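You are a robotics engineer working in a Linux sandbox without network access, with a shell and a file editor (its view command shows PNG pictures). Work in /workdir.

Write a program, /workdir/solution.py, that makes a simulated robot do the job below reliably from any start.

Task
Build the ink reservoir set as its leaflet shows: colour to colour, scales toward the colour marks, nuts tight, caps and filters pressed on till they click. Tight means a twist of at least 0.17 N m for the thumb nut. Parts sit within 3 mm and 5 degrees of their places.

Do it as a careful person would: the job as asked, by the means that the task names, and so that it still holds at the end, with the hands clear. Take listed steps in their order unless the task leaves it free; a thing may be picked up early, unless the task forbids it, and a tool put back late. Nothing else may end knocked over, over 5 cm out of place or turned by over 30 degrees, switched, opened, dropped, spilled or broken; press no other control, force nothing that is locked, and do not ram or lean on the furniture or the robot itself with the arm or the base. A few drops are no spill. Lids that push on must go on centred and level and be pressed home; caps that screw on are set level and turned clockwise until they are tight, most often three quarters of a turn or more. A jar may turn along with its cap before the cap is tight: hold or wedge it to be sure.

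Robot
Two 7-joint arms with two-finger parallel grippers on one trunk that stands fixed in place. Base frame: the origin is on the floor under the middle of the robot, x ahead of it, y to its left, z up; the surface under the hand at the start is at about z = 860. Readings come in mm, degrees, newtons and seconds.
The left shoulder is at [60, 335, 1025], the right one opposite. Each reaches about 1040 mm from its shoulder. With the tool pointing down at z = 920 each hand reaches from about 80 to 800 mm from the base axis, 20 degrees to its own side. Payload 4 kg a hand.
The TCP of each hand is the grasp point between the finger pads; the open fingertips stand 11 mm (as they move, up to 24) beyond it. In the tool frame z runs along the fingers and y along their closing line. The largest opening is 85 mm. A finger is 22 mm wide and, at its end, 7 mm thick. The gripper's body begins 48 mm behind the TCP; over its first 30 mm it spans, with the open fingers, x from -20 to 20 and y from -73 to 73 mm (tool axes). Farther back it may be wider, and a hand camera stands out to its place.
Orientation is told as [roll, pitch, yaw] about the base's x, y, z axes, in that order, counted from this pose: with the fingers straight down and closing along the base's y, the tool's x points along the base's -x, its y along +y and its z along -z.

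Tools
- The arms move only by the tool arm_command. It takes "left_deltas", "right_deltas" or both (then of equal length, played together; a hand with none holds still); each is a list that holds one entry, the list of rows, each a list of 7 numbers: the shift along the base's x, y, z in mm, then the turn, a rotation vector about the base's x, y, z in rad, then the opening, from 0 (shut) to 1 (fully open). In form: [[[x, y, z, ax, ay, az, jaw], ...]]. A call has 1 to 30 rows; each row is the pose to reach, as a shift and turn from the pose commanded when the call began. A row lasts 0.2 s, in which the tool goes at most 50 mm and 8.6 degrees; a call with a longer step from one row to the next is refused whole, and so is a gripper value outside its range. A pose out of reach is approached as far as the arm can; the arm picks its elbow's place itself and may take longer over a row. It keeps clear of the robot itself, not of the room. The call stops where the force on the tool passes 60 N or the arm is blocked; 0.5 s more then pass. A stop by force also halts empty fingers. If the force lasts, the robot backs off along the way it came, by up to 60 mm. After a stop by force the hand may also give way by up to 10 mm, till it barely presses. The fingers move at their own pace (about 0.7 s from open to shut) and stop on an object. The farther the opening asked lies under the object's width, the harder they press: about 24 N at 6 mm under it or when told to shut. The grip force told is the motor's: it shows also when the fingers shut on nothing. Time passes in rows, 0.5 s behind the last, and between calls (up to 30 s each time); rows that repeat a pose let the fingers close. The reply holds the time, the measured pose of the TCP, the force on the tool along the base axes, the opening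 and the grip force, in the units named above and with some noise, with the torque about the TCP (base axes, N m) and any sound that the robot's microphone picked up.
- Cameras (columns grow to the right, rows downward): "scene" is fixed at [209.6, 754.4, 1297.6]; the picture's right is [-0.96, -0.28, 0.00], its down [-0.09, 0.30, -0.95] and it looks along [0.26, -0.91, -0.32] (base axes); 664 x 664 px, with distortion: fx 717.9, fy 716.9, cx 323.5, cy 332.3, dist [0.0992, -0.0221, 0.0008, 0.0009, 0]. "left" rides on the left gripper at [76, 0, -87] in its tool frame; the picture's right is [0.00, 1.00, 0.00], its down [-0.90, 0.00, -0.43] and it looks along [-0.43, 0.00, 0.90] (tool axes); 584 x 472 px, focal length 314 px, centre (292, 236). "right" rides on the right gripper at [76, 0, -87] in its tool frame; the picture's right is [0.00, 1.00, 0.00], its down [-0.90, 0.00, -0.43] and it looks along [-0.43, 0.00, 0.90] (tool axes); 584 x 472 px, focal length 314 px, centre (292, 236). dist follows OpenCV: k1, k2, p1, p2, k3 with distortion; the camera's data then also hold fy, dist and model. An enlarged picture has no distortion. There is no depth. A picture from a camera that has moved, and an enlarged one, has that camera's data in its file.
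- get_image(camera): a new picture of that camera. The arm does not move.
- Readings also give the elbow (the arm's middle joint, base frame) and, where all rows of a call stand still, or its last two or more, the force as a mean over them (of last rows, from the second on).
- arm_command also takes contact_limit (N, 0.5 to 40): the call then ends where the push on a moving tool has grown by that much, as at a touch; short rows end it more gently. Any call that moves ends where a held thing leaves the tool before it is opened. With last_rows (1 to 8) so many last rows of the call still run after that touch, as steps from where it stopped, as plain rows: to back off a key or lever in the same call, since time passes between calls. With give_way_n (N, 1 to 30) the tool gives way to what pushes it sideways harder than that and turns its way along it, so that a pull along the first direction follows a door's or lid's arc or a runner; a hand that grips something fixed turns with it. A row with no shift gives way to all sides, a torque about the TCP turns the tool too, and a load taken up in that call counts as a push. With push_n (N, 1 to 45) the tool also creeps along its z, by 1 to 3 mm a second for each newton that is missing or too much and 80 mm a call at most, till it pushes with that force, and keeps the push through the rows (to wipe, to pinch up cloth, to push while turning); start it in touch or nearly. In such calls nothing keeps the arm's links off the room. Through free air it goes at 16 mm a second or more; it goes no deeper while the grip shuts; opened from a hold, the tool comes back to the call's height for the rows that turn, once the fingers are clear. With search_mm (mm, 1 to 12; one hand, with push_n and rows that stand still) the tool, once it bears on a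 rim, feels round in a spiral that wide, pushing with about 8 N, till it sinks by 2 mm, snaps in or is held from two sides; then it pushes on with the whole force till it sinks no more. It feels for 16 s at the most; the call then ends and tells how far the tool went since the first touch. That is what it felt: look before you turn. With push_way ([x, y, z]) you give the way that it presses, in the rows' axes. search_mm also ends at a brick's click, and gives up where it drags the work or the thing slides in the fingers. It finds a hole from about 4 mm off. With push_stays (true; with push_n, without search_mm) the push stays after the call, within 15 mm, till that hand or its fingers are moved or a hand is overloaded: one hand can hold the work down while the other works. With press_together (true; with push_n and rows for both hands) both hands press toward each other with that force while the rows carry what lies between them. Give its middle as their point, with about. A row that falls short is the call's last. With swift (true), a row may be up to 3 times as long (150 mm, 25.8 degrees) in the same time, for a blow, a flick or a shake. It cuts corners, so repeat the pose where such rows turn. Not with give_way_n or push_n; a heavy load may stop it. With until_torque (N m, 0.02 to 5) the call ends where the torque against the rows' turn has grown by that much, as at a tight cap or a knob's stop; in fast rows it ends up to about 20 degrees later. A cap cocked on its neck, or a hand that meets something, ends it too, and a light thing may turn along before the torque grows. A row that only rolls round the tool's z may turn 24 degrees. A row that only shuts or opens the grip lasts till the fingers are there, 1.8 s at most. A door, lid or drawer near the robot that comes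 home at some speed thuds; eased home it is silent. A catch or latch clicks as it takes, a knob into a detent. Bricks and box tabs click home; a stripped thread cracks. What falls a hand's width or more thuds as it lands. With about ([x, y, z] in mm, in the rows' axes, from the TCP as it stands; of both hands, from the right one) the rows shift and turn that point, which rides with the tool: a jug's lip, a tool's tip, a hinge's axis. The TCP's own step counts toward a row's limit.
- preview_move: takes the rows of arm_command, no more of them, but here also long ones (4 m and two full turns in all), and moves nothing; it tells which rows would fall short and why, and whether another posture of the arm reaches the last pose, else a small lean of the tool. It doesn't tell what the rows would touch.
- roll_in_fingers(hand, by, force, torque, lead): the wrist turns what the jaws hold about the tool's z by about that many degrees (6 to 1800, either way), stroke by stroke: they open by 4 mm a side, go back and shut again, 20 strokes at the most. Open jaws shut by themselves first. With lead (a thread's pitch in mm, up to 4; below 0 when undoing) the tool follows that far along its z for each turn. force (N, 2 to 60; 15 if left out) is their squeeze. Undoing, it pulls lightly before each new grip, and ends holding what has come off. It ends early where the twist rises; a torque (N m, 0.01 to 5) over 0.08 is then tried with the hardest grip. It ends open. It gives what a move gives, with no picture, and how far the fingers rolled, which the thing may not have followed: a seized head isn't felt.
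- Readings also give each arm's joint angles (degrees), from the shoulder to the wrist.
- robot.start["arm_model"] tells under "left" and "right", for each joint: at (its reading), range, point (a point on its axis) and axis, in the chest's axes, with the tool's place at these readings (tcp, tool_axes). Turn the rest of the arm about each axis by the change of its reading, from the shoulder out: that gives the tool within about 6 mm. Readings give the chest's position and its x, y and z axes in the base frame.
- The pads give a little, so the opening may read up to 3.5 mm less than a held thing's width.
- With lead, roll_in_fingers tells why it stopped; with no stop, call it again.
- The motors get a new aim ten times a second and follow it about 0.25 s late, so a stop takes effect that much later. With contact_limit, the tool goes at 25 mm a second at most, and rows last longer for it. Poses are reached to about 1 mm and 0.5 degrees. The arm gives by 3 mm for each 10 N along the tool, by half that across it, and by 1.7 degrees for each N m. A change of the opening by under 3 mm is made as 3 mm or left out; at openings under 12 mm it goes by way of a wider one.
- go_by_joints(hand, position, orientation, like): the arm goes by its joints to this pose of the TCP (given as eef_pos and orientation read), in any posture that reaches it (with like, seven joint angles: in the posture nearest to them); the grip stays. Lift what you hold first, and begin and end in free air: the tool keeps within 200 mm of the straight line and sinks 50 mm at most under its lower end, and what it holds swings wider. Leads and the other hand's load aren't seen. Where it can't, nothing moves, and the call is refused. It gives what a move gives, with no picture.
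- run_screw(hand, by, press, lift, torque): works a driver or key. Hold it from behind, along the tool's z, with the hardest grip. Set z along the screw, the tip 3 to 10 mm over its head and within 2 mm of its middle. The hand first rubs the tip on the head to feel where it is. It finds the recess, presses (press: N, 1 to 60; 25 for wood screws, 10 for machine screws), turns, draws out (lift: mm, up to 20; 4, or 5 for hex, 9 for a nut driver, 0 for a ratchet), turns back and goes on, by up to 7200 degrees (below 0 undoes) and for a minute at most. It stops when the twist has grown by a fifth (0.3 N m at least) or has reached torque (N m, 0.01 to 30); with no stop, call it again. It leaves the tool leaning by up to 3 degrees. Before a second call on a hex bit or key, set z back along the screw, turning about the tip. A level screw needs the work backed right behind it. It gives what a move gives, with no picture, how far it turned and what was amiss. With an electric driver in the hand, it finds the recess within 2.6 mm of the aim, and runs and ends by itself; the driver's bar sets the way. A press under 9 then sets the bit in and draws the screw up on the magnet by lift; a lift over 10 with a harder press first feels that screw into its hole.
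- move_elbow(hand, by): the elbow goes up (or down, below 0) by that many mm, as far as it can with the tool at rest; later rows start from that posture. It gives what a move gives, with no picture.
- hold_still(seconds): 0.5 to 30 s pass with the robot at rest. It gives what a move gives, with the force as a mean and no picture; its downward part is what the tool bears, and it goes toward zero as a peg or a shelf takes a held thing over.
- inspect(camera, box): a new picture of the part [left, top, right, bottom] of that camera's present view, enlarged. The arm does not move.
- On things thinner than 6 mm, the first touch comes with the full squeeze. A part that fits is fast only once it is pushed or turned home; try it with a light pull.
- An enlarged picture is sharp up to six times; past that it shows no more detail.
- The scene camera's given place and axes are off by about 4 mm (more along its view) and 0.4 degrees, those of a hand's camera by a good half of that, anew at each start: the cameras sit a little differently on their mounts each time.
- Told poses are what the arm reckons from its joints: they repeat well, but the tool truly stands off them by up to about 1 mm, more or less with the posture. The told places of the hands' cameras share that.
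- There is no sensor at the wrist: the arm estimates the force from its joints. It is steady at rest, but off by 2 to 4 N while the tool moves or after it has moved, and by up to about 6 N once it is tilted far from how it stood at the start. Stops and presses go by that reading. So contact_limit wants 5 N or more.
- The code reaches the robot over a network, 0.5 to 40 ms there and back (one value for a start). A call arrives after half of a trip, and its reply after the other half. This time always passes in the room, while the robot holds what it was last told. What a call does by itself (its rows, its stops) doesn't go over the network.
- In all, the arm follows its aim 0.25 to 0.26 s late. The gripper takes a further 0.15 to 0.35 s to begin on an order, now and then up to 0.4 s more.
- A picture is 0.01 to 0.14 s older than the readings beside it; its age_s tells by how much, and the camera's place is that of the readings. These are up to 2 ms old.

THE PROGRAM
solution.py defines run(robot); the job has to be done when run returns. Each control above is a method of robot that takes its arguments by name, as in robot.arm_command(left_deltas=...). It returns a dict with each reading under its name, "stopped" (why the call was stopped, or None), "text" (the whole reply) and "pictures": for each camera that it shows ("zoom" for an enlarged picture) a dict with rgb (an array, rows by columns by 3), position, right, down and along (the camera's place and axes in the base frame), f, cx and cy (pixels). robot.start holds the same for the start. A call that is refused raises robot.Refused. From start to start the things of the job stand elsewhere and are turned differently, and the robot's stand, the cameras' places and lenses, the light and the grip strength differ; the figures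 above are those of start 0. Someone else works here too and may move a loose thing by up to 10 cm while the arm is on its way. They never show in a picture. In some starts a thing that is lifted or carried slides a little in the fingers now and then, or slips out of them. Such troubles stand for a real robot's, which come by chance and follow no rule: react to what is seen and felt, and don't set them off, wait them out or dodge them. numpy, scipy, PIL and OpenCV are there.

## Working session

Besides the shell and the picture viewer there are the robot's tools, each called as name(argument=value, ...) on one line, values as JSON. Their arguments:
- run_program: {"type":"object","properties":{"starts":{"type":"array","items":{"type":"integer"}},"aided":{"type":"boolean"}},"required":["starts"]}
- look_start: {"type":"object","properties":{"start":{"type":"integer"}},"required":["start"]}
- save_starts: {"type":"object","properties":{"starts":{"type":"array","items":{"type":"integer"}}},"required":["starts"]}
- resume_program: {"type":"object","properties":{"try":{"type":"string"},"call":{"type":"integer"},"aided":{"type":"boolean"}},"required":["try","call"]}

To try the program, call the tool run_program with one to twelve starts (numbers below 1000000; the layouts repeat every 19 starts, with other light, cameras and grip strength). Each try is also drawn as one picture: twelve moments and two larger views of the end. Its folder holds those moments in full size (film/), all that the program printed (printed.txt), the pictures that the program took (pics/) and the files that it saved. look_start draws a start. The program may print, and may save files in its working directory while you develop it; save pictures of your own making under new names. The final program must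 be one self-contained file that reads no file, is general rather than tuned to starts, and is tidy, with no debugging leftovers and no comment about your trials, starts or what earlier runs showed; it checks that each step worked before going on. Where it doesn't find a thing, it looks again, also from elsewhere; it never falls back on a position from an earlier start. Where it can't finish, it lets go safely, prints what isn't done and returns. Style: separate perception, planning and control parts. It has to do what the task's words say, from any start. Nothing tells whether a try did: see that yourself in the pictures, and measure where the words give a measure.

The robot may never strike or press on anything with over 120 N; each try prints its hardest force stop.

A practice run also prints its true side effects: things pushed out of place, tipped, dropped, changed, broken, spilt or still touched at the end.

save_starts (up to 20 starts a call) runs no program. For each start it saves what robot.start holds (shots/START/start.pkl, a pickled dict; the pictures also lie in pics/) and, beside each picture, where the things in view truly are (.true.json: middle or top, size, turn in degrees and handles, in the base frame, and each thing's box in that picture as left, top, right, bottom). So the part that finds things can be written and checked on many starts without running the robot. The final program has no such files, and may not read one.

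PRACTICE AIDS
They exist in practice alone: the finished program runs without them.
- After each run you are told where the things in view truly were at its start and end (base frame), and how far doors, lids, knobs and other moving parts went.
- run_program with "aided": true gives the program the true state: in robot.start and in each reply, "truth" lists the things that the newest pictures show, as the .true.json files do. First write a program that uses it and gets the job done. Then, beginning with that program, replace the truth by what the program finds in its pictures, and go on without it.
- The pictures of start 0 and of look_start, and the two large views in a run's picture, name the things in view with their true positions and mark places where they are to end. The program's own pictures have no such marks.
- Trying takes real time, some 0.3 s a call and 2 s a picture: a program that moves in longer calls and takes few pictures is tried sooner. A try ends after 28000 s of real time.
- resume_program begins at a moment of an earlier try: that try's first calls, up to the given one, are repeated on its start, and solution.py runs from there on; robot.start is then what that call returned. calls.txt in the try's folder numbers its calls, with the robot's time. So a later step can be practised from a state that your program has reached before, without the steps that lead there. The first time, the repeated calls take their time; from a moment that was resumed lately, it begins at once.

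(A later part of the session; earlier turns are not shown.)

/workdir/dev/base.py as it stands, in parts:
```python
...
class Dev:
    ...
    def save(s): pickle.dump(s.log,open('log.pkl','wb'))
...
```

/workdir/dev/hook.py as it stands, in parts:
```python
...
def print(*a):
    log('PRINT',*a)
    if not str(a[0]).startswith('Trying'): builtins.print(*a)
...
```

View /tmp/ends.png

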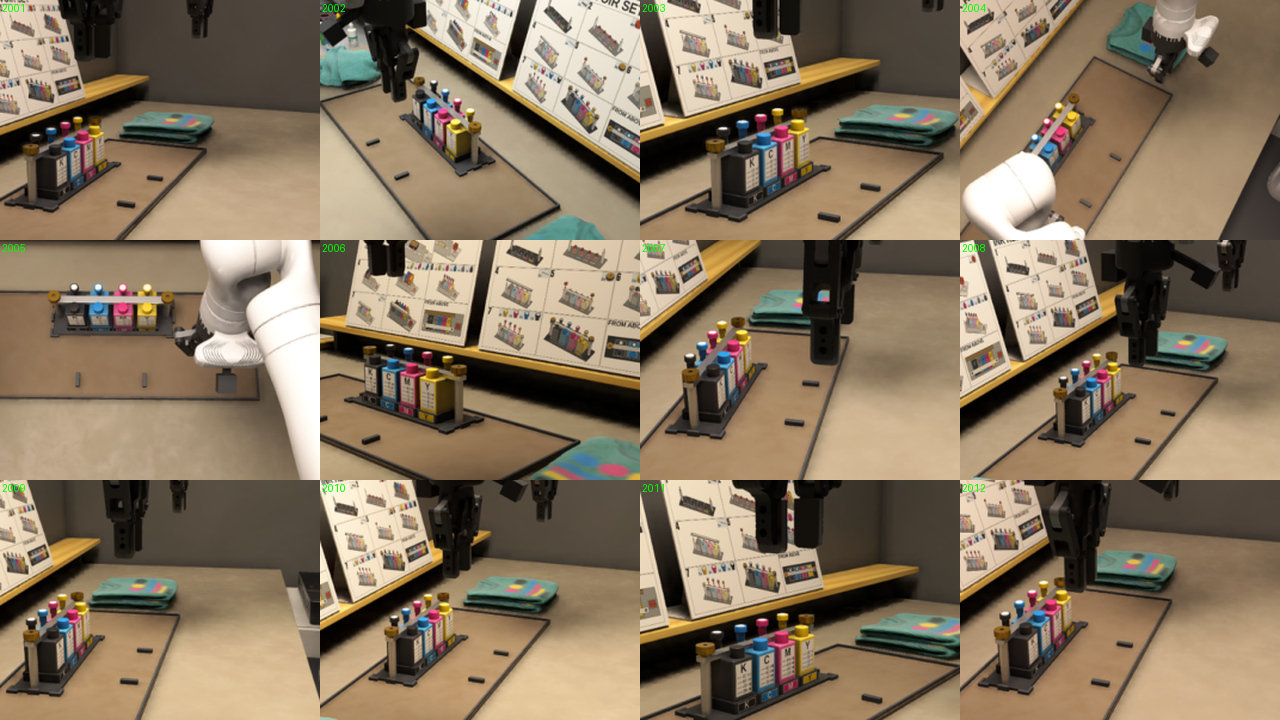

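View /tmp/nuts.png

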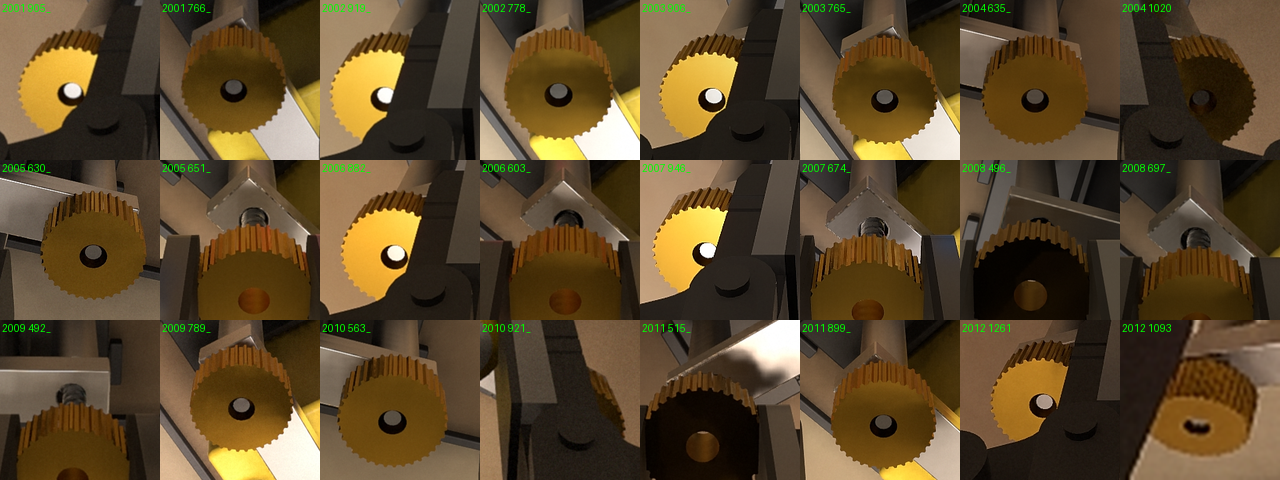

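```bash
cd /workdir && head -5 runs/048_start2012/calls.txt | cut -c1-300; grep -n -i "left the tool\|torque\|click\|thud\|snap" runs/048_start2012/calls.txt | cut -c1-220 | head -60; cat dev/strip.py; cat dev/sum.sh
```

```text
1 0.1 s get_image
2 3.2 s get_image
3 9.0 s go_by_joints
4 12.3 s go_by_joints
5 16.4 s arm_command
import sys, glob, json, os
import numpy as np
from PIL import Image, ImageDraw
d = glob.glob(f'/workdir/runs/{int(sys.argv[1].split(".")[0]):03d}_start{sys.argv[1].split(".")[1]}')[0]
files = sorted(glob.glob(d + '/pics/*.json'), key=lambda f: int(os.path.basename(f).split('_')[0]))
lo, hi = int(sys.argv[2]), int(sys.argv[3])
sel = [f for f in files if lo <= int(os.path.basename(f).split('_')[0]) <= hi]
if len(sys.argv) > 4 and sys.argv[4] == 'l':
    for f in sel:
        c = json.load(open(f)); print(os.path.basename(f)[:-5], c['position'], round(c['f']))
else:
    cols = int(sys.argv[4]) if len(sys.argv) > 4 else 6; w = 1280 // cols; h = int(w * .8)
    S = Image.new('RGB', (w * cols, h * ((len(sel) + cols - 1) // cols)))
    for i, f in enumerate(sel):
        t = Image.open(f[:-5] + '.png'); t.thumbnail((w, h)); ImageDraw.Draw(t).text((2, 2), os.path.basename(f)[:-5], fill=(0, 255, 0))
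        S.paste(t, (w * (i % cols), h * (i // cols)))
    S.save('/tmp/a.png')
#!/bin/bash
# sum.sh RUN : per-start digest
for d in /workdir/runs/$(printf %03d $1)_start*; do echo "== ${d##*/} $(grep -h ' END ' $d/log.txt | tr -s ' ') adv=$(grep -c '> advance' $d/log.txt) surv=$(grep -c '> seek' $d/log.txt) aside=$(grep -c '> set_aside' $d/log.txt) press=$(grep -c '> press' $d/log.txt)"; grep -h -E "PRINT|STOP|TXT" $d/log.txt | grep -v "heard: snap$" | grep -v "twist\|torque" | sed -E 's/^ *[0-9]+ +[0-9]+ +//' | cut -c1-110 | sort | uniq -c | sort -rn | head -${2:-6}; done
```

```bash
cd /workdir && cat src/70_job.py
```

```text
# ======================================================================================
# The job: handling the parts, and the leaflet's steps
# ======================================================================================

class Handler(Bench):
    """Takes parts, carries them and sets them down."""

    def __init__(self, robot):
        super().__init__(robot)
        self.attempts = Counter()
        self.first_grip = None      # how the held part sat at first, and the opening that it gave
        self.in_sight = False       # whether it showed between the pads at the latest look

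    def plan(self, part, places, ways=transfers):
        """A cheap transfer of the part to one of the places that has routes, or None.

        After failures it tries other grips, and makes do with less and less room.
        """
        failures, found = max(self.attempts[part] - 2, 0), []
        scenery = self.world.scenery(without=[part])
        plans = (islice(ways(part, places, scenery, self.arm.side, slack), 12)
                 for slack in sorted({0.0, min(0.5 * failures, 2.5)}))
        for plan in chain.from_iterable(plans):
            grip = plan.grip
            over_pick = shifted(plan.pick, clearing(part, grip, plan.pick))
            over_place = shifted(plan.place, UP * hover_height(part.kind))
            if (self.route(grip.side, self.arms[grip.side].pose, over_pick, grip.coming)
                    and self.route(grip.side, plan.pick, over_place, grip.width, part, grip.held)):
                found.append(plan)
            if len(found) > failures % 4:
                break
        return found[-1] if found else None

    def approach(self, part, plan):
        """Goes over the part and looks at it; returns the grip's pose, or None if the plan no longer suits."""
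        arm, grip, before = self.use(plan.grip.side), plan.grip, part.pose
        over = shifted(plan.pick, clearing(part, grip, plan.pick))
        hidden = view_cost(over, moved(before, UP * part.kind.size[2]), self.world.things(without=[part])) > 1
        if hidden and self.stand_to_see(part.middle, [arm.side], distance=190) and not self.stays(part):
            return None
        arm.set_fingers(min(arm.opening, grip.coming))
        self.travel(arm, over)
        arm.set_fingers(grip.coming)
        arm.wait()
        if not hidden and not self.stays(part):
            return None
        pick = displacement(part.kind, before, part.pose) @ plan.pick
        fits = pick_cost(part, grip, pick, self.world.scenery(without=[part]), slack=0.7) is not None
        return pick if fits else None

    def stays(self, part):
        """Looks at the part and around it; returns whether it is still about where it was."""
        before = part.pose
        self.check(part)
        self.look_around(known=part)
        return part.pose is not None and difference(part.kind, before, part.pose) < 5

    def take(self, part, grip, pick):
        """Comes straight in on the part and shuts the fingers on it."""
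        arm, way_out = self.arm, clearing(part, grip, pick)
        arm.settle(shifted(pick, way_out))
        left = arm.feel(pick[:3, 3], -unit(way_out), 10)
        if left > 1.5:
            arm.draw_back(way_out - left * unit(way_out))
            raise Trouble(f"the fingers met something beside the {part}")
        arm.set_fingers(0.0 if grip.rough else part.kind.squeeze)
        arm.wait()
        part.forget()
        if not (arm.gripping and (-16 if grip.rough else -4.5) < arm.width - grip.width < 2.5):
            arm.set_fingers(max(grip.coming, arm.width + 4))
            arm.draw_back(way_out)
            raise Trouble(f"the fingers did not get the {part} right")
        part.grip = grip
        self.see_held(part, lifted=False)

    def see_held(self, part, lifted=True):
        """Notes how the part now sits in the fingers. A small one that has slid far is better taken anew."""
        arm, kind = self.arm, part.kind
        if not arm.gripping:
            raise Trouble(f"the {part} has slipped out of the fingers")
        if part.grip.rough:
            return
        middle = moved(arm.pose @ part.grip.held, UP * kind.size[2] / 2)
        view = arm.picture(middle, 0.5 * max(kind.size) + 14).among(self.world.things().near(middle, 200))
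        sighting = fit_held(view, part, arm.pose, arm.width, lifted)
        if sighting.score > LIKELY:
            part.grip = part.grip._replace(held=sighting.pose)
        now = part.grip._replace(width=arm.width)
        first = self.first_grip = self.first_grip if lifted else now
        slid = kind.round and self.attempts[part] < 4 and difference(kind, first.held, now.held) > 2.8
        was_in_sight, self.in_sight = self.in_sight, sighting.score > FAINT
        vanished = lifted and was_in_sight and not self.in_sight and kind in (NUT, CAP, FILTER)
        if slid or vanished or abs(now.width - first.width) > kind.give:
            part.grip, self.first_grip = part.grip._replace(width=max(arm.width, part.grip.width)), now
            raise Trouble(f"the {part} has shifted in the fingers")

    def carry(self, part, places, plan=None):
        """Carries the held part to just over one of the places, minding slips; returns its pose when placed."""
        arm = self.arm
        held, place = (plan.grip.held, plan.place) if plan else (None, None)
        for _ in range(6):
            if held is None or difference(part.kind, held, part.grip.held) > 2.5:
                choice = best_place(part, part.grip, places, self.world.scenery(), slack=1.2)
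                if choice is None:
                    raise Trouble(f"the {part} cannot be set down as it is held")
                held, place = part.grip.held, choice[1]
            over = shifted(place, UP * hover_height(part.kind))
            route = self.route(arm.side, arm.pose, over, part.grip.width, part, part.grip.held)
            if route is None:
                raise Trouble(f"there is no way to carry the {part}")
            for waypoint in route:
                arm.follow([waypoint], 26)
                self.see_held(part)
                if difference(part.kind, held, part.grip.held) > 2.5:
                    break
            else:
                return place @ held
        raise Trouble(f"the {part} keeps sliding in the fingers")

    def let_go(self, part):
        """Opens the fingers and rises; the part stays where it is."""
        arm, grip = self.arm, part.grip._replace(endwise=False)
        part.forget()
        part.pose = arm.pose @ grip.held
        self.last_seen[part] = part.middle
        arm.set_fingers(grip.leaving)
        arm.draw_back(clearing(part, grip, arm.pose))
        arm.wait()

    def table_places(self, part):
        return resting_places(part, self.world.spare_spots(), self.world.scenery(without=[part]))

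    def put_down(self, part, plan=None):
        """Sets the held part down on the table."""
        place = self.carry(part, self.table_places(part), plan) @ inverse(part.grip.held)
        self.arm.settle(shifted(place, UP * hover_height(part.kind)))
        self.arm.lower(place[2, 3] - 0.5, 6)
        self.let_go(part)
        self.check(part)

    def set_aside(self, part):
        """Moves a loose part to a free spot, nearer to upright if it is not; returns whether there was a way."""
        plan = self.plan(part, self.table_places(part))
        if plan is None and part.kind.round:
            plan = self.plan(part, self.table_places(part), rough_transfers)
        pick = self.approach(part, plan) if plan else None
        if pick is not None:
            self.take(part, plan.grip, pick)
            self.put_down(part, plan)
        return plan is not None

    def free(self, part):
        """Makes a part that cannot go straight to its seat easier to take."""
        neighbours = [(other.shape.at(other.pose).distance(part.middle[None])[0], index, other)
                      for index, other in enumerate(self.world.loose()) if other is not part]
        for other in [part] + [other for gap, _, other in sorted(neighbours) if gap < max(part.kind.size) + 60]:
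            if self.set_aside(other):
                return
        self.look_again(part)
        raise Trouble(f"there is no way to take the {part}")

    def look_again(self, part):
        """Looks at a part from elsewhere, and forgets it unless two views agree on it."""
        if self.stand_to_see(part.middle, avoid=[view.eye for view in part.views], distance=220):
            if self.check(part) and len(part.views) < 2:
                part.forget()
            self.look_around()

    def leave(self, part):
        """Sets the held part down on whatever lies straight under it."""
        foot = np.concatenate(part.shape.at(self.arm.pose @ part.grip.held).corners())[:, 2].min()
        self.arm.lower(self.arm.pose[2, 3] - foot + self.world.levels().min(), 6)
        self.let_go(part)
        self.check(part)

    def recover(self):
        """Frees the hand after a step that failed."""
        arm = self.arm
        self.reset_stalled()
        for part, release in product(self.world.parts, (self.put_down, self.put_down, self.leave)):
            for _ in range(2 if part.grip else 0):
                arm.wait()
            if part.grip and not arm.gripping:
                part.forget()
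                self.last_seen[part] = np.r_[arm.pose[:2, 3], self.world.carrier[2, 3]]
            elif part.grip:
                try:
                    release(part)
                except Trouble as trouble:
                    print(f"Still holding the {part}: {trouble}.")


class Builder(Handler):
    """Goes through the leaflet."""

    ATTEMPTS = 30

    def candidates(self, kind, slot):
        """The parts that may go to this slot; if one is there already, that one alone."""
        parts = [part for part in self.world.of_kind(kind) if part.paint == slot or part.paint not in INKS]
        return [part for part in parts if part.slot == slot] or [part for part in parts if not part.fitted]

    def undone(self):
        """For each stage in turn, its kind and the slots still to be done."""
        stages = [(kind, [slot for slot in slots if not any(part.fast for part in self.candidates(kind, slot))])
                  for kind, slots in STAGES]
        return [(kind, slots) for kind, slots in stages if slots]

    def build(self):
        while self.undone():
            kind, slots = self.undone()[0]
            self.attempts[kind] += 1
            if self.attempts[kind] > self.ATTEMPTS:
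                raise Trouble(f"a {kind.name} will not go to its place")
            try:
                self.recover()
                self.account_for_reservoirs()
                if not self.clear_ahead(kind):
                    self.advance(kind, slots)
            except Trouble as trouble:
                self.attempts[kind] += 8 * isinstance(trouble, Lost)
                print(f"Trying again: {trouble}.")

    def find(self, part):
        if not self.seek(part):
            raise Lost(f"the {part} is not to be found")

    def account_for_reservoirs(self):
        """Makes sure of where the reservoirs are, since they stand tall enough to be in the hands' way."""
        for part in self.world.of_kind(RESERVOIR) * 2:
            if part.pose is None:
                self.find(part)
            if lean(part.pose) > 40 and len(part.views) < 2:
                self.look_again(part)

    def clear_ahead(self, kind):
        """Moves a later part that lies on the set or that the reservoirs would wall in; tells if there was one."""
        scenery = self.world.finished().scenery()
        for part in self.world.loose():
            if part.kind is not kind and self.attempts[part] < 7 and (
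                    self.world.lies_on_set(part.middle) or (kind is RESERVOIR and not is_handy(part, scenery))):
                self.attempts[part] += 1
                self.free(part)
                return True
        return False

    def choose(self, kind, slots):
        """The part and slot to do next, with the transfer if there is one."""
        def pairs():
            return [(part, slot) for slot in slots for part in self.candidates(kind, slot) if part.pose is not None]

        if not pairs():
            self.find(max(self.candidates(kind, slots[0]), key=lambda part: part in self.last_seen))
        if not pairs():
            raise Trouble(f"a {kind.name} has gone astray")
        for part, slot in pairs():
            if self.sits(part, slot) or self.is_cocked(part, slot):
                return part, slot, None
        options, astray = [], [pair for pair in pairs() if self.world.lies_on_set(pair[0].middle)]
        for part, slot in sorted(astray or pairs(), key=lambda pair: self.attempts[pair[0]]):
            if all(part is not tried for _, tried, _, _ in options):
                places = seat_places(kind, self.world.seat(kind, slot))
                plan = self.plan(part, places) if lean(part.pose) < 40 else None
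                options.append(((plan.cost if plan else 1e3) + 3 * self.attempts[part], part, slot, plan))
                if options[-1][0] < (6 if kind.round else 1.5):
                    break
        return min(options, key=lambda option: option[0])[1:]

    def advance(self, kind, slots):
        """Fits one more part of this kind, or clears the way for that."""
        part, slot, plan = self.choose(kind, slots)
        cocked = self.is_cocked(part, slot)
        self.attempts[part] += 1
        self.last_seen[part] = part.middle
        if not (cocked or self.sits(part, slot)):
            if plan is None:
                return self.free(part)
            if kind is RESERVOIR and self.attempts[part] % 3 == 0:
                self.confirm(*self.candidates(SEAL, slot), slot)
            pick = self.approach(part, plan)
            if pick is None:
                return
            self.take(part, plan.grip, pick)
            self.insert(part, slot, plan)
        elif part.fitted:
            self.confirm(part, slot)
        part.slot = slot
        if kind is NUT:
            self.tighten(part)
        elif cocked or (kind.clicks and not part.fast):
            self.press(part)
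        part.fast = True

    def sits(self, part, slot):
        """Whether the part is on its seat, home or not. Its height and lean tell that better than its place."""
        error = inverse(self.world.seat(part.kind, slot)) @ part.pose
        aside = 0 if part.kind is SEAL else 2.5
        error[:3, 3] -= np.clip(error[:3, 3], (-aside, -aside, -part.kind.thread), (aside, aside, 0))
        return difference(part.kind, np.eye(4), error) < 3

    def is_cocked(self, part, slot):
        """Whether the part is a seal that has caught on its spigot, so that a press may still take it home."""
        offset = moved(inverse(self.world.seat(part.kind, slot)), part.middle)
        return (part.kind is SEAL and self.attempts[part] % 4 < 3 and not self.sits(part, slot)
                and np.hypot(*offset[:2]) < 4.5 and lean(part.pose) < 35)

    def align(self, part, slot):
        """Looks at what the part goes on; returns the motion by which that lies off its noted place."""
        arm, world = self.arm, self.world
        seat = world.seat(part.kind, slot)
        owner = world.reservoir(slot) if part.kind in (CAP, FILTER) else None
        shape, pose = (owner.shape, owner.pose) if owner else (carrier_shape(), world.carrier)
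        others = world.things(without=[owner or "carrier"]) + part.shape.at(arm.pose @ part.grip.held)
        view = arm.picture(moved(seat, UP * part.kind.entry), 45 if owner or part.kind is NUT else 75).among(others)
        starts = [pose, world.seat(RESERVOIR, slot)] if owner else [pose]
        fit = max((fit_shape([view], shape, start, (1.5, 1.5, 0.1, 0, 0, 0.1)) for start in starts),
                  key=lambda fit: fit.support)
        if fit.support < 0.25:
            return np.eye(4)
        if owner:
            owner.pose = fit.pose
        else:
            world.move_carrier(fit.pose)
        return fit.pose @ inverse(pose)

    def insert(self, part, slot, plan):
        """Carries the held part to its seat, sets it on and lets go. A click, or else a look, shows that it is on."""
        arm, kind = self.arm, part.kind
        for last_try in (False, False, True):
            goal = self.carry(part, seat_places(kind, self.world.seat(kind, slot)), plan)
            place = self.align(part, slot) @ goal @ inverse(part.grip.held)
            plan = plan._replace(grip=part.grip, place=place)
            arm.settle(shifted(place, UP * (kind.entry + 4)))
            level = place[2, 3]
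            if kind.clicks and self.click_on(kind, level):
                self.let_go(part)
                part.pose, part.fast = self.world.seat(kind, slot), True
                return
            is_on = (last_try and -2 < arm.pose[2, 3] - level < 4) if kind.clicks else self.set_on(kind, level)
            if is_on:
                self.let_go(part)
                self.confirm(part, slot)
                return
            arm.rise(level + hover_height(kind) - arm.pose[2, 3])
            arm.wait()
            self.see_held(part)
        raise Trouble(f"the {part} does not go on")

    def set_on(self, kind, level):
        """Lowers the held part, feeling round if it catches; returns whether the tool got down to this level.

        The bar may have sagged in the fingers unseen, and then stops the tool a little higher.
        """
        self.arm.lower(level - (3.5 if kind is RESERVOIR else 0.5), min(kind.push, 10))
        if self.arm.pose[2, 3] > level + (1.5 if kind is SEAL else 2.5):
            self.arm.push(kind.push, search=2 if kind is NUT else 3)
        return self.arm.pose[2, 3] < level + (6 if kind is BAR else 2.5)

    def click_on(self, kind, level):
        """Lowers the held part and pushes it home, feeling round if need be; returns whether it clicked."""
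        arm, clicks = self.arm, self.arm.clicks
        arm.lower(level - 0.5, 10)
        for force, search in ((kind.push, None), (kind.push, 4), (kind.push + 3, None)):
            if arm.clicks == clicks and (search or -3 < arm.pose[2, 3] - level < 4.8):
                arm.push(force, 2, search)
        return arm.clicks > clicks

    def confirm(self, part, slot):
        """Checks by eye that the part is on its seat, a nut as far down its thread as it has been run."""
        seat, eyes = self.world.seat(part.kind, slot), []
        if part.fitted:
            seat = shifted(seat, UP * np.clip(part.pose[2, 3] - seat[2, 3], -part.kind.thread, 0))
        expected = displacement(part.kind, part.pose, seat) @ part.pose
        for _ in range(3):
            part.pose = expected
            sighting = see_seated(self.close_look(part), part)
            if sighting.score > SURE:
                part.pose = sighting.pose
                if self.sits(part, slot):
                    return
            eyes.append(self.arm.eye)
            self.stand_to_see(moved(seat, UP * part.kind.size[2]), avoid=eyes, distance=200)
        self.last_seen[part], part.slot, part.fast = part.middle, None, False
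        self.check(part)
        raise Trouble(f"the {part} is not on its seat")

    def press(self, part):
        """Presses a part home with the shut fingertips."""
        scenery, seat, options = self.world.scenery(without=[part]), self.world.seat(part.kind, part.slot), []
        for cost, grip in pressing_grips(part.kind):
            choice = best_place(part, grip, seat_places(part.kind, seat), scenery)
            options += [(cost + choice[0] + (grip.side != self.arm.side), grip.side, choice[1])] if choice else []
        if not options:
            raise Trouble(f"the {part} cannot be pressed")
        _, side, pose = min(options, key=lambda option: option[0])
        arm = self.use(side)
        arm.set_fingers(0.0)
        self.travel(arm, shifted(pose, UP * 20))
        arm.settle(shifted(pose, UP * 14))
        touched = arm.lower(pose[2, 3] - 4, 8) > 0.5
        for share in (0.4, 0.7, 1) if touched else ():
            arm.push(share * FIRM_PUSH, 1.6)
        arm.rise(25)
        arm.set_fingers(part.kind.size[0] + 9)
        self.confirm(part, part.slot)
        if not touched:
            raise Trouble(f"the fingertips missed the {part}")

    def tighten(self, nut):
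        """Runs a nut down its stud stroke by stroke, and on until it holds against the hardest grip."""
        home = self.world.seat(NUT, nut.slot) @ frame(-UP * THREAD)
        strokes = screw_strokes(home, self.world.scenery(without=[nut]), self.arm.side)
        if not strokes:
            raise Trouble("a nut cannot be reached")
        stroke = strokes[0]
        self.surround(nut, stroke)
        needed = 360 * (max(nut.pose[2, 3] - home[2, 3], 0) / PITCH + 1.2)
        for turned in np.arange(0, needed + 720, stroke.arc):
            resisted = self.turn(nut, stroke, home[2, 3], testing=turned >= needed - stroke.arc)
            if resisted:
                break
            self.arm.twist(nut.pose[:3, 3], stroke.arc)
        self.arm.rise(22)
        self.arm.wait()
        self.confirm(nut, nut.slot)
        if not resisted:
            raise Trouble("a nut does not come tight")

    def surround(self, nut, stroke):
        """Brings the open fingers down round a nut that sits on its stud."""
        arm = self.use(stroke.side)
        arm.set_fingers(STROKE_OPENING)
        self.travel(arm, shifted(stroke.start(nut), UP * 22))
        arm.wait()
        sighting = see_seated(self.close_look(nut), nut)
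        if sighting.score > LIKELY:
            nut.pose = frame([*sighting.pose[:2, 3], nut.pose[2, 3]])
        arm.settle(shifted(stroke.start(nut), UP * 20))
        if arm.lower(stroke.start(nut)[2, 3], 10) > 1.5:
            raise Trouble("the fingers met something beside a nut")

    def turn(self, nut, stroke, floor, testing):
        """One stroke on the nut, ending with open fingers; if `testing`, tells whether it felt tight."""
        arm, centre = self.arm, nut.pose[:3, 3]
        sink = np.clip(centre[2] - floor, 0, PITCH * stroke.arc / 360)
        arm.settle(stroke.start(nut))
        try:
            arm.set_fingers(0.0)
            if abs(arm.width - NUT.size[0]) > 2.5:
                raise Trouble("the fingers did not get a nut right")
            left = arm.twist(centre, -stroke.arc, sink, TIGHT_TWIST if testing else None)
            if left:
                arm.twist(centre, left)
        finally:
            arm.set_fingers(STROKE_OPENING)
        nut.pose = shifted(nut.pose, -UP * sink)
        return bool(left)

    def finish(self):
        """Lets go of whatever is held and draws the hands back from the set."""
        self.recover()
        for arm in sorted(self.arms.values(), key=lambda arm: arm is not self.arm):
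            try:
                self.travel(arm, tool_pose((410, 230 * SIDES[arm.side], 1150), 0))
            except Trouble as trouble:
                print(f"Could not withdraw: {trouble}.")


def run(robot):
    builder = Builder(robot)
    try:
        builder.get_to_know()
        builder.build()
    except Exception as error:      # whatever it was, the hands have to let go and draw back
        print(f"Giving up: {error!r}.")
    builder.finish()
    for kind, slots in builder.undone():
        print(f"Not done: {len(slots)} x {kind.name}.")
```

```bash
cd /workdir && for s in 2007 2012; do ls runs/048_start$s/pics/*.json | wc -l; awk '{print $4}' runs/048_start$s/calls.txt | sort | uniq -c; done
```

```text
231
    758 arm_command
     29 get_image
      2 go_by_joints
    199 inspect
367
    930 arm_command
     55 get_image
      4 go_by_joints
    309 inspect
```

View /workdir/runs/048_start2012/film.png

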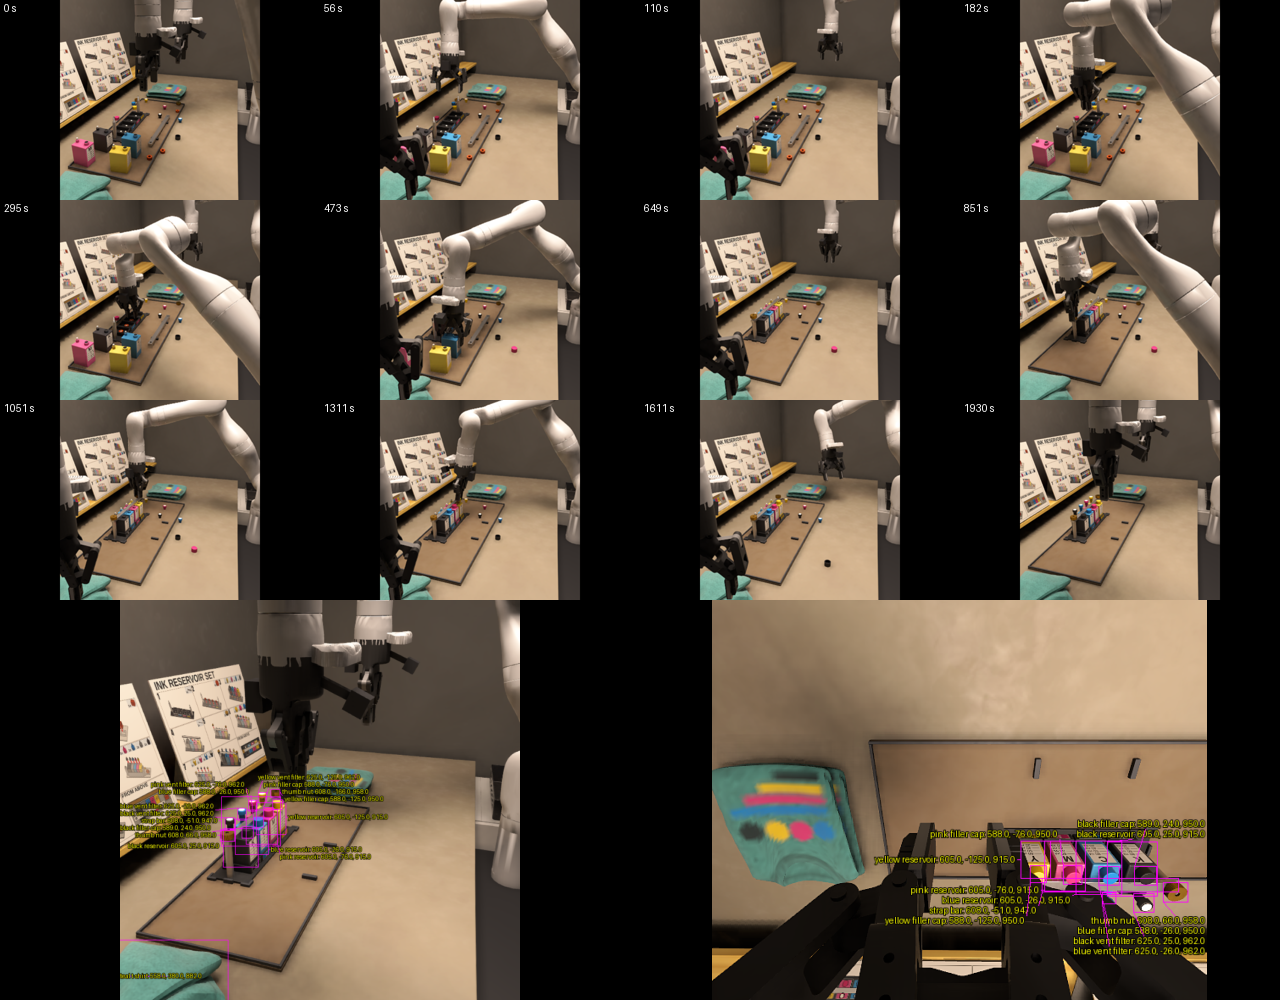

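```bash
cd /workdir && ls runs/048_start2012/film; python3 - <<'E'
from PIL import Image
import glob
f=sorted(glob.glob('/workdir/runs/048_start2012/film/*'))
ims=[Image.open(f[i]).crop((130,230,560,600)) for i in (4,5,8,9,10,11)]
S=Image.new('RGB',(430*3,370*2))
for i,t in enumerate(ims): S.paste(t,(430*(i%3),370*(i//3)))
S.save('/tmp/b.png')
E
awk '$2>1250 && $2<1750' runs/048_start2012/calls.txt | sed -n '1p;$p'; awk '$2>280 && $2<480' runs/048_start2012/calls.txt | sed -n '1p;$p'; ls runs/048_start2012/pics/*.png | head -3;  python3 dev/strip.py 48.2012 0 2000 l | awk 'NR%20==0'
```

```text
00_0s.png
01_56s.png
02_110s.png
03_182s.png
04_295s.png
05_473s.png
06_649s.png
07_851s.png
08_1051s.png
09_1311s.png
10_1611s.png
11_1930s.png
773 1250.6 s arm_command
1144 1749.3 s arm_command
193 280.3 s arm_command
336 479.2 s inspect
runs/048_start2012/pics/000_left.png
runs/048_start2012/pics/000_right.png
runs/048_start2012/pics/000_scene.png
055_zoom [394.2, -224.6, 1113.3] 1876
082_zoom [373.7, -74.1, 1112.7] 1348
116_zoom [685.4, 363.1, 1077.0] 665
193_zoom [331.1, 83.7, 1015.0] 1411
259_right [466.3, 86.3, 996.2] 314
338_zoom [604.7, 79.1, 1050.5] 631
406_zoom [602.9, -67.1, 1050.4] 553
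490_zoom [746.5, -333.2, 1008.7] 1059
799_zoom [570.5, -232.9, 1085.8] 1036
874_zoom [643.9, -123.3, 1090.1] 1320
918_zoom [691.0, 308.2, 1113.9] 1872
948_zoom [588.7, -245.7, 1112.2] 1359
1022_left [231.8, 18.9, 994.4] 314
1088_zoom [367.3, 203.4, 1112.6] 1876
1121_left [697.1, 112.8, 1124.4] 314
1167_zoom [317.3, 58.5, 1032.3] 1186
1246_zoom [553.4, -179.0, 1020.0] 1161
1320_zoom [678.9, -89.6, 1099.1] 801
```

View /tmp/b.png

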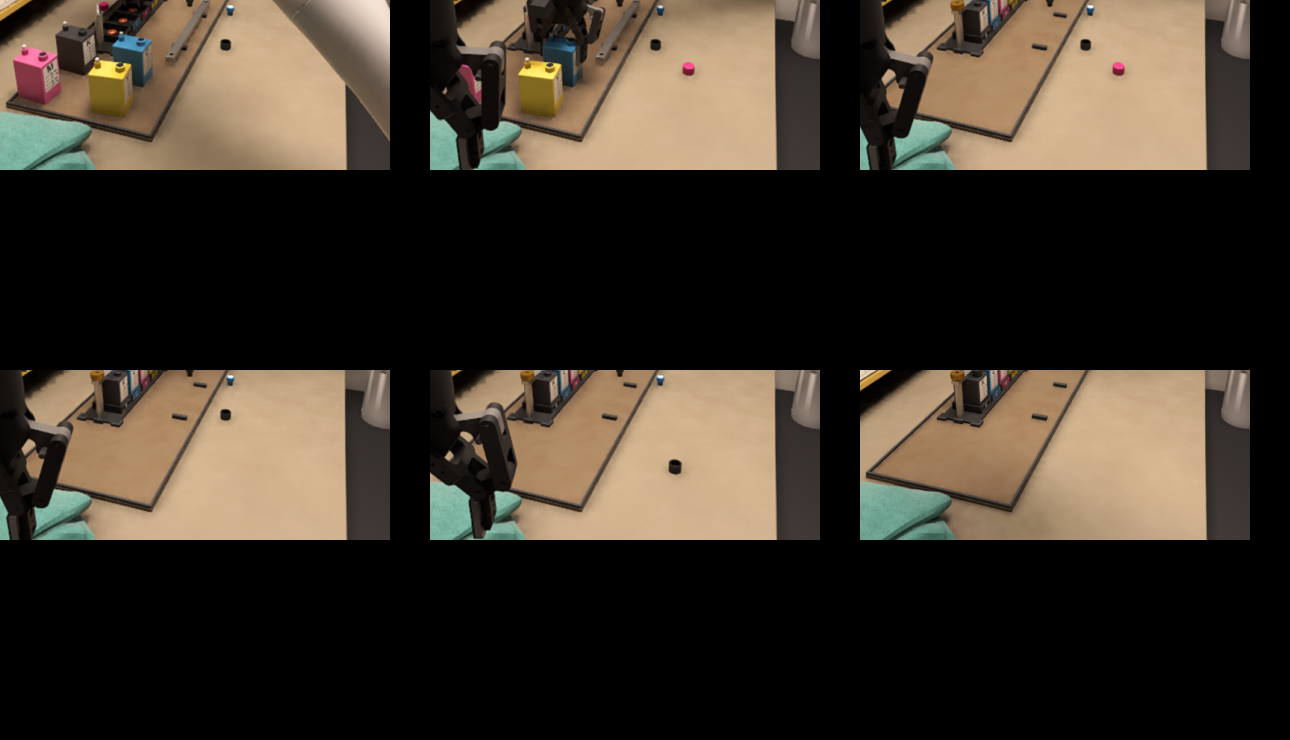

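```bash
cd /workdir && python3 dev/strip.py 48.2012 895 1200 12; python3 -c "
from PIL import Image; print(Image.open('/tmp/a.png').size)"; cp /tmp/a.png /tmp/a1.png; python3 dev/strip.py 48.2007 100 330 12; cp /tmp/a.png /tmp/a2.png
```

```text
(1272, 924)
```

View /tmp/a1.png

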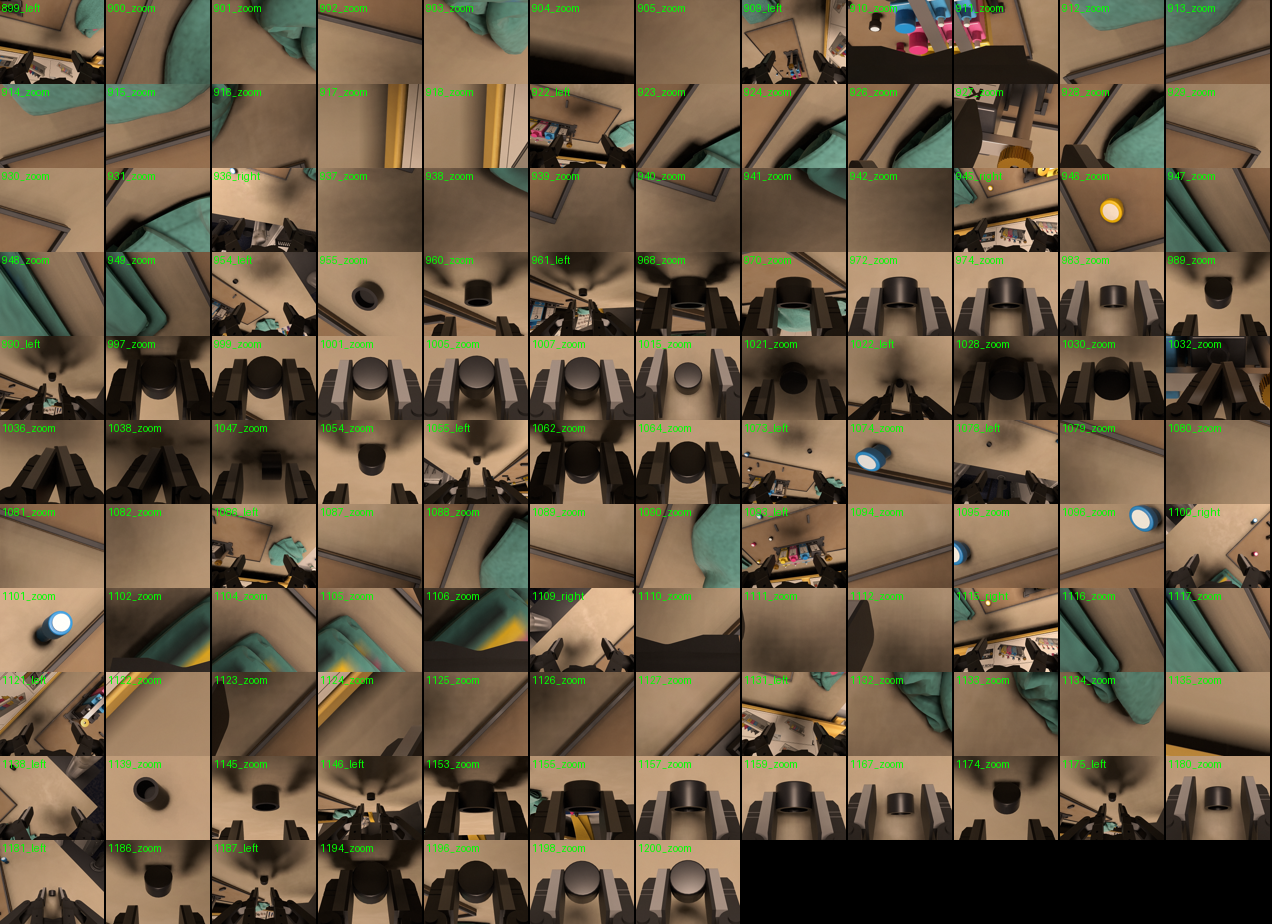

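View /tmp/a2.png

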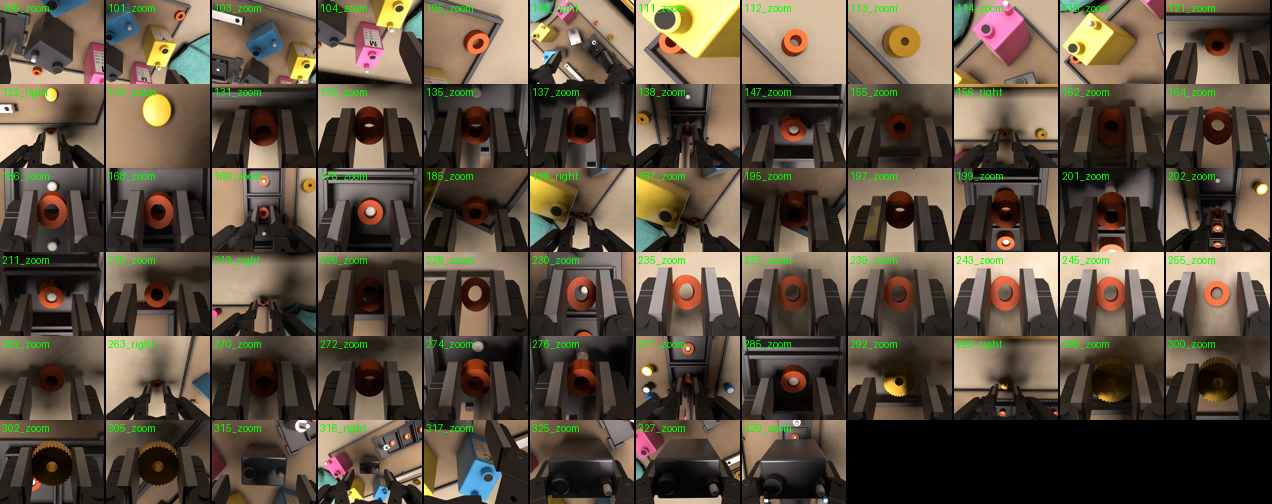

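```bash
cd /workdir && python3 dev/strip.py 48.2012 790 899 12; cp /tmp/a.png /tmp/a1.png; python3 dev/strip.py 48.2007 330 1100 14; cp /tmp/a.png /tmp/a2.png;  python3 dev/strip.py 48.2008 930 1100 12; cp /tmp/a.png /tmp/a3.png
```

```text
(no output)
```

View /tmp/a1.png

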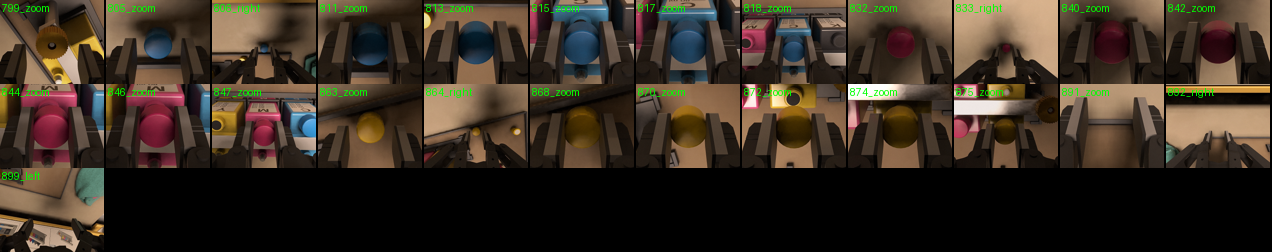

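View /tmp/a2.png

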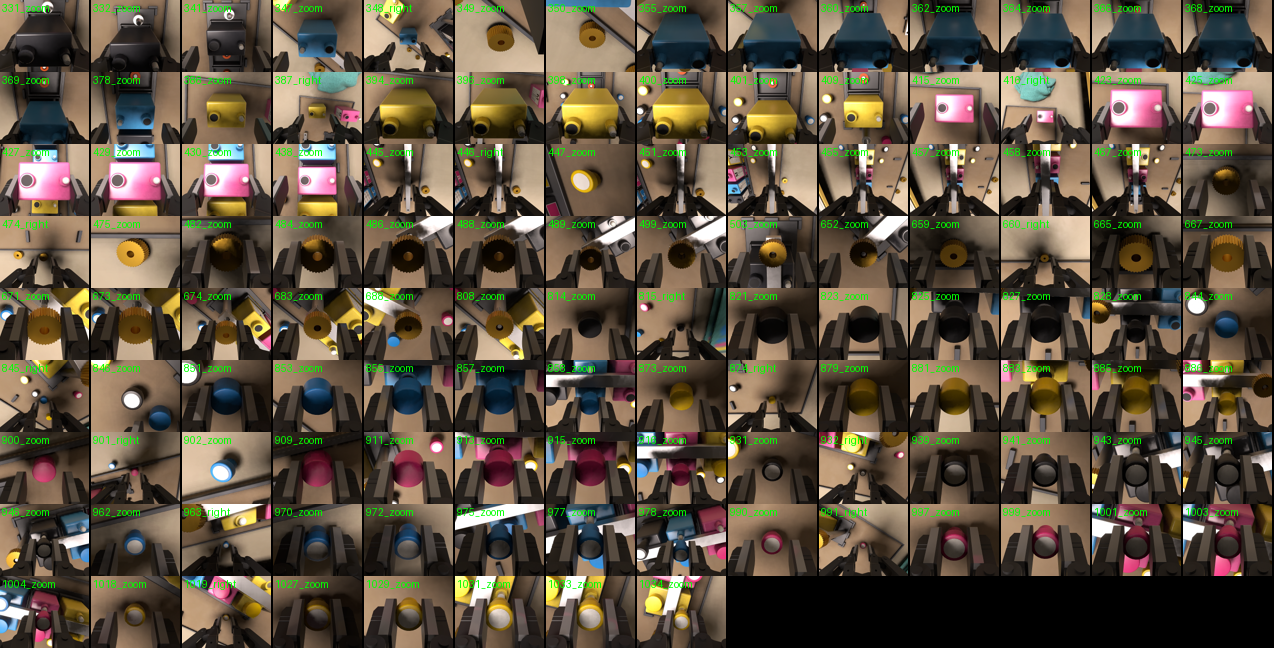

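View /tmp/a3.png

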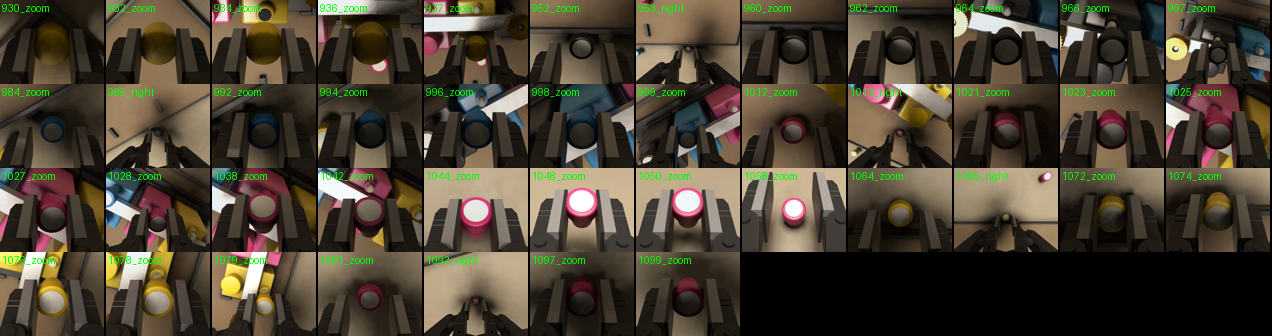

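```bash
cd /workdir && python3 dev/strip.py 48.2007 292 352 8; cp /tmp/a.png /tmp/a1.png; sed -n 275,305p runs/048_start2007/calls.txt | tr '\n' ';'; python3 dev/strip.py 48.2012 110 480 14; cp /tmp/a.png /tmp/a2.png
```

```text
275 464.0 s arm_command;276 466.0 s arm_command;277 466.9 s arm_command;278 468.5 s arm_command;279 469.2 s arm_command;280 469.2 s inspect;281 471.6 s get_image;282 471.9 s inspect;283 476.0 s arm_command;284 476.9 s arm_command;285 477.8 s arm_command;286 483.4 s arm_command;287 485.0 s arm_command;288 485.8 s arm_command;289 485.8 s inspect;290 488.1 s arm_command;291 488.1 s inspect;292 492.7 s arm_command;293 492.7 s inspect;294 494.2 s arm_command;295 494.2 s inspect;296 494.4 s inspect;297 495.5 s arm_command;298 496.5 s arm_command;299 497.4 s arm_command;300 499.8 s arm_command;301 500.9 s arm_command;302 502.6 s arm_command;303 503.4 s arm_command;304 503.4 s inspect;305 507.3 s arm_command;
```

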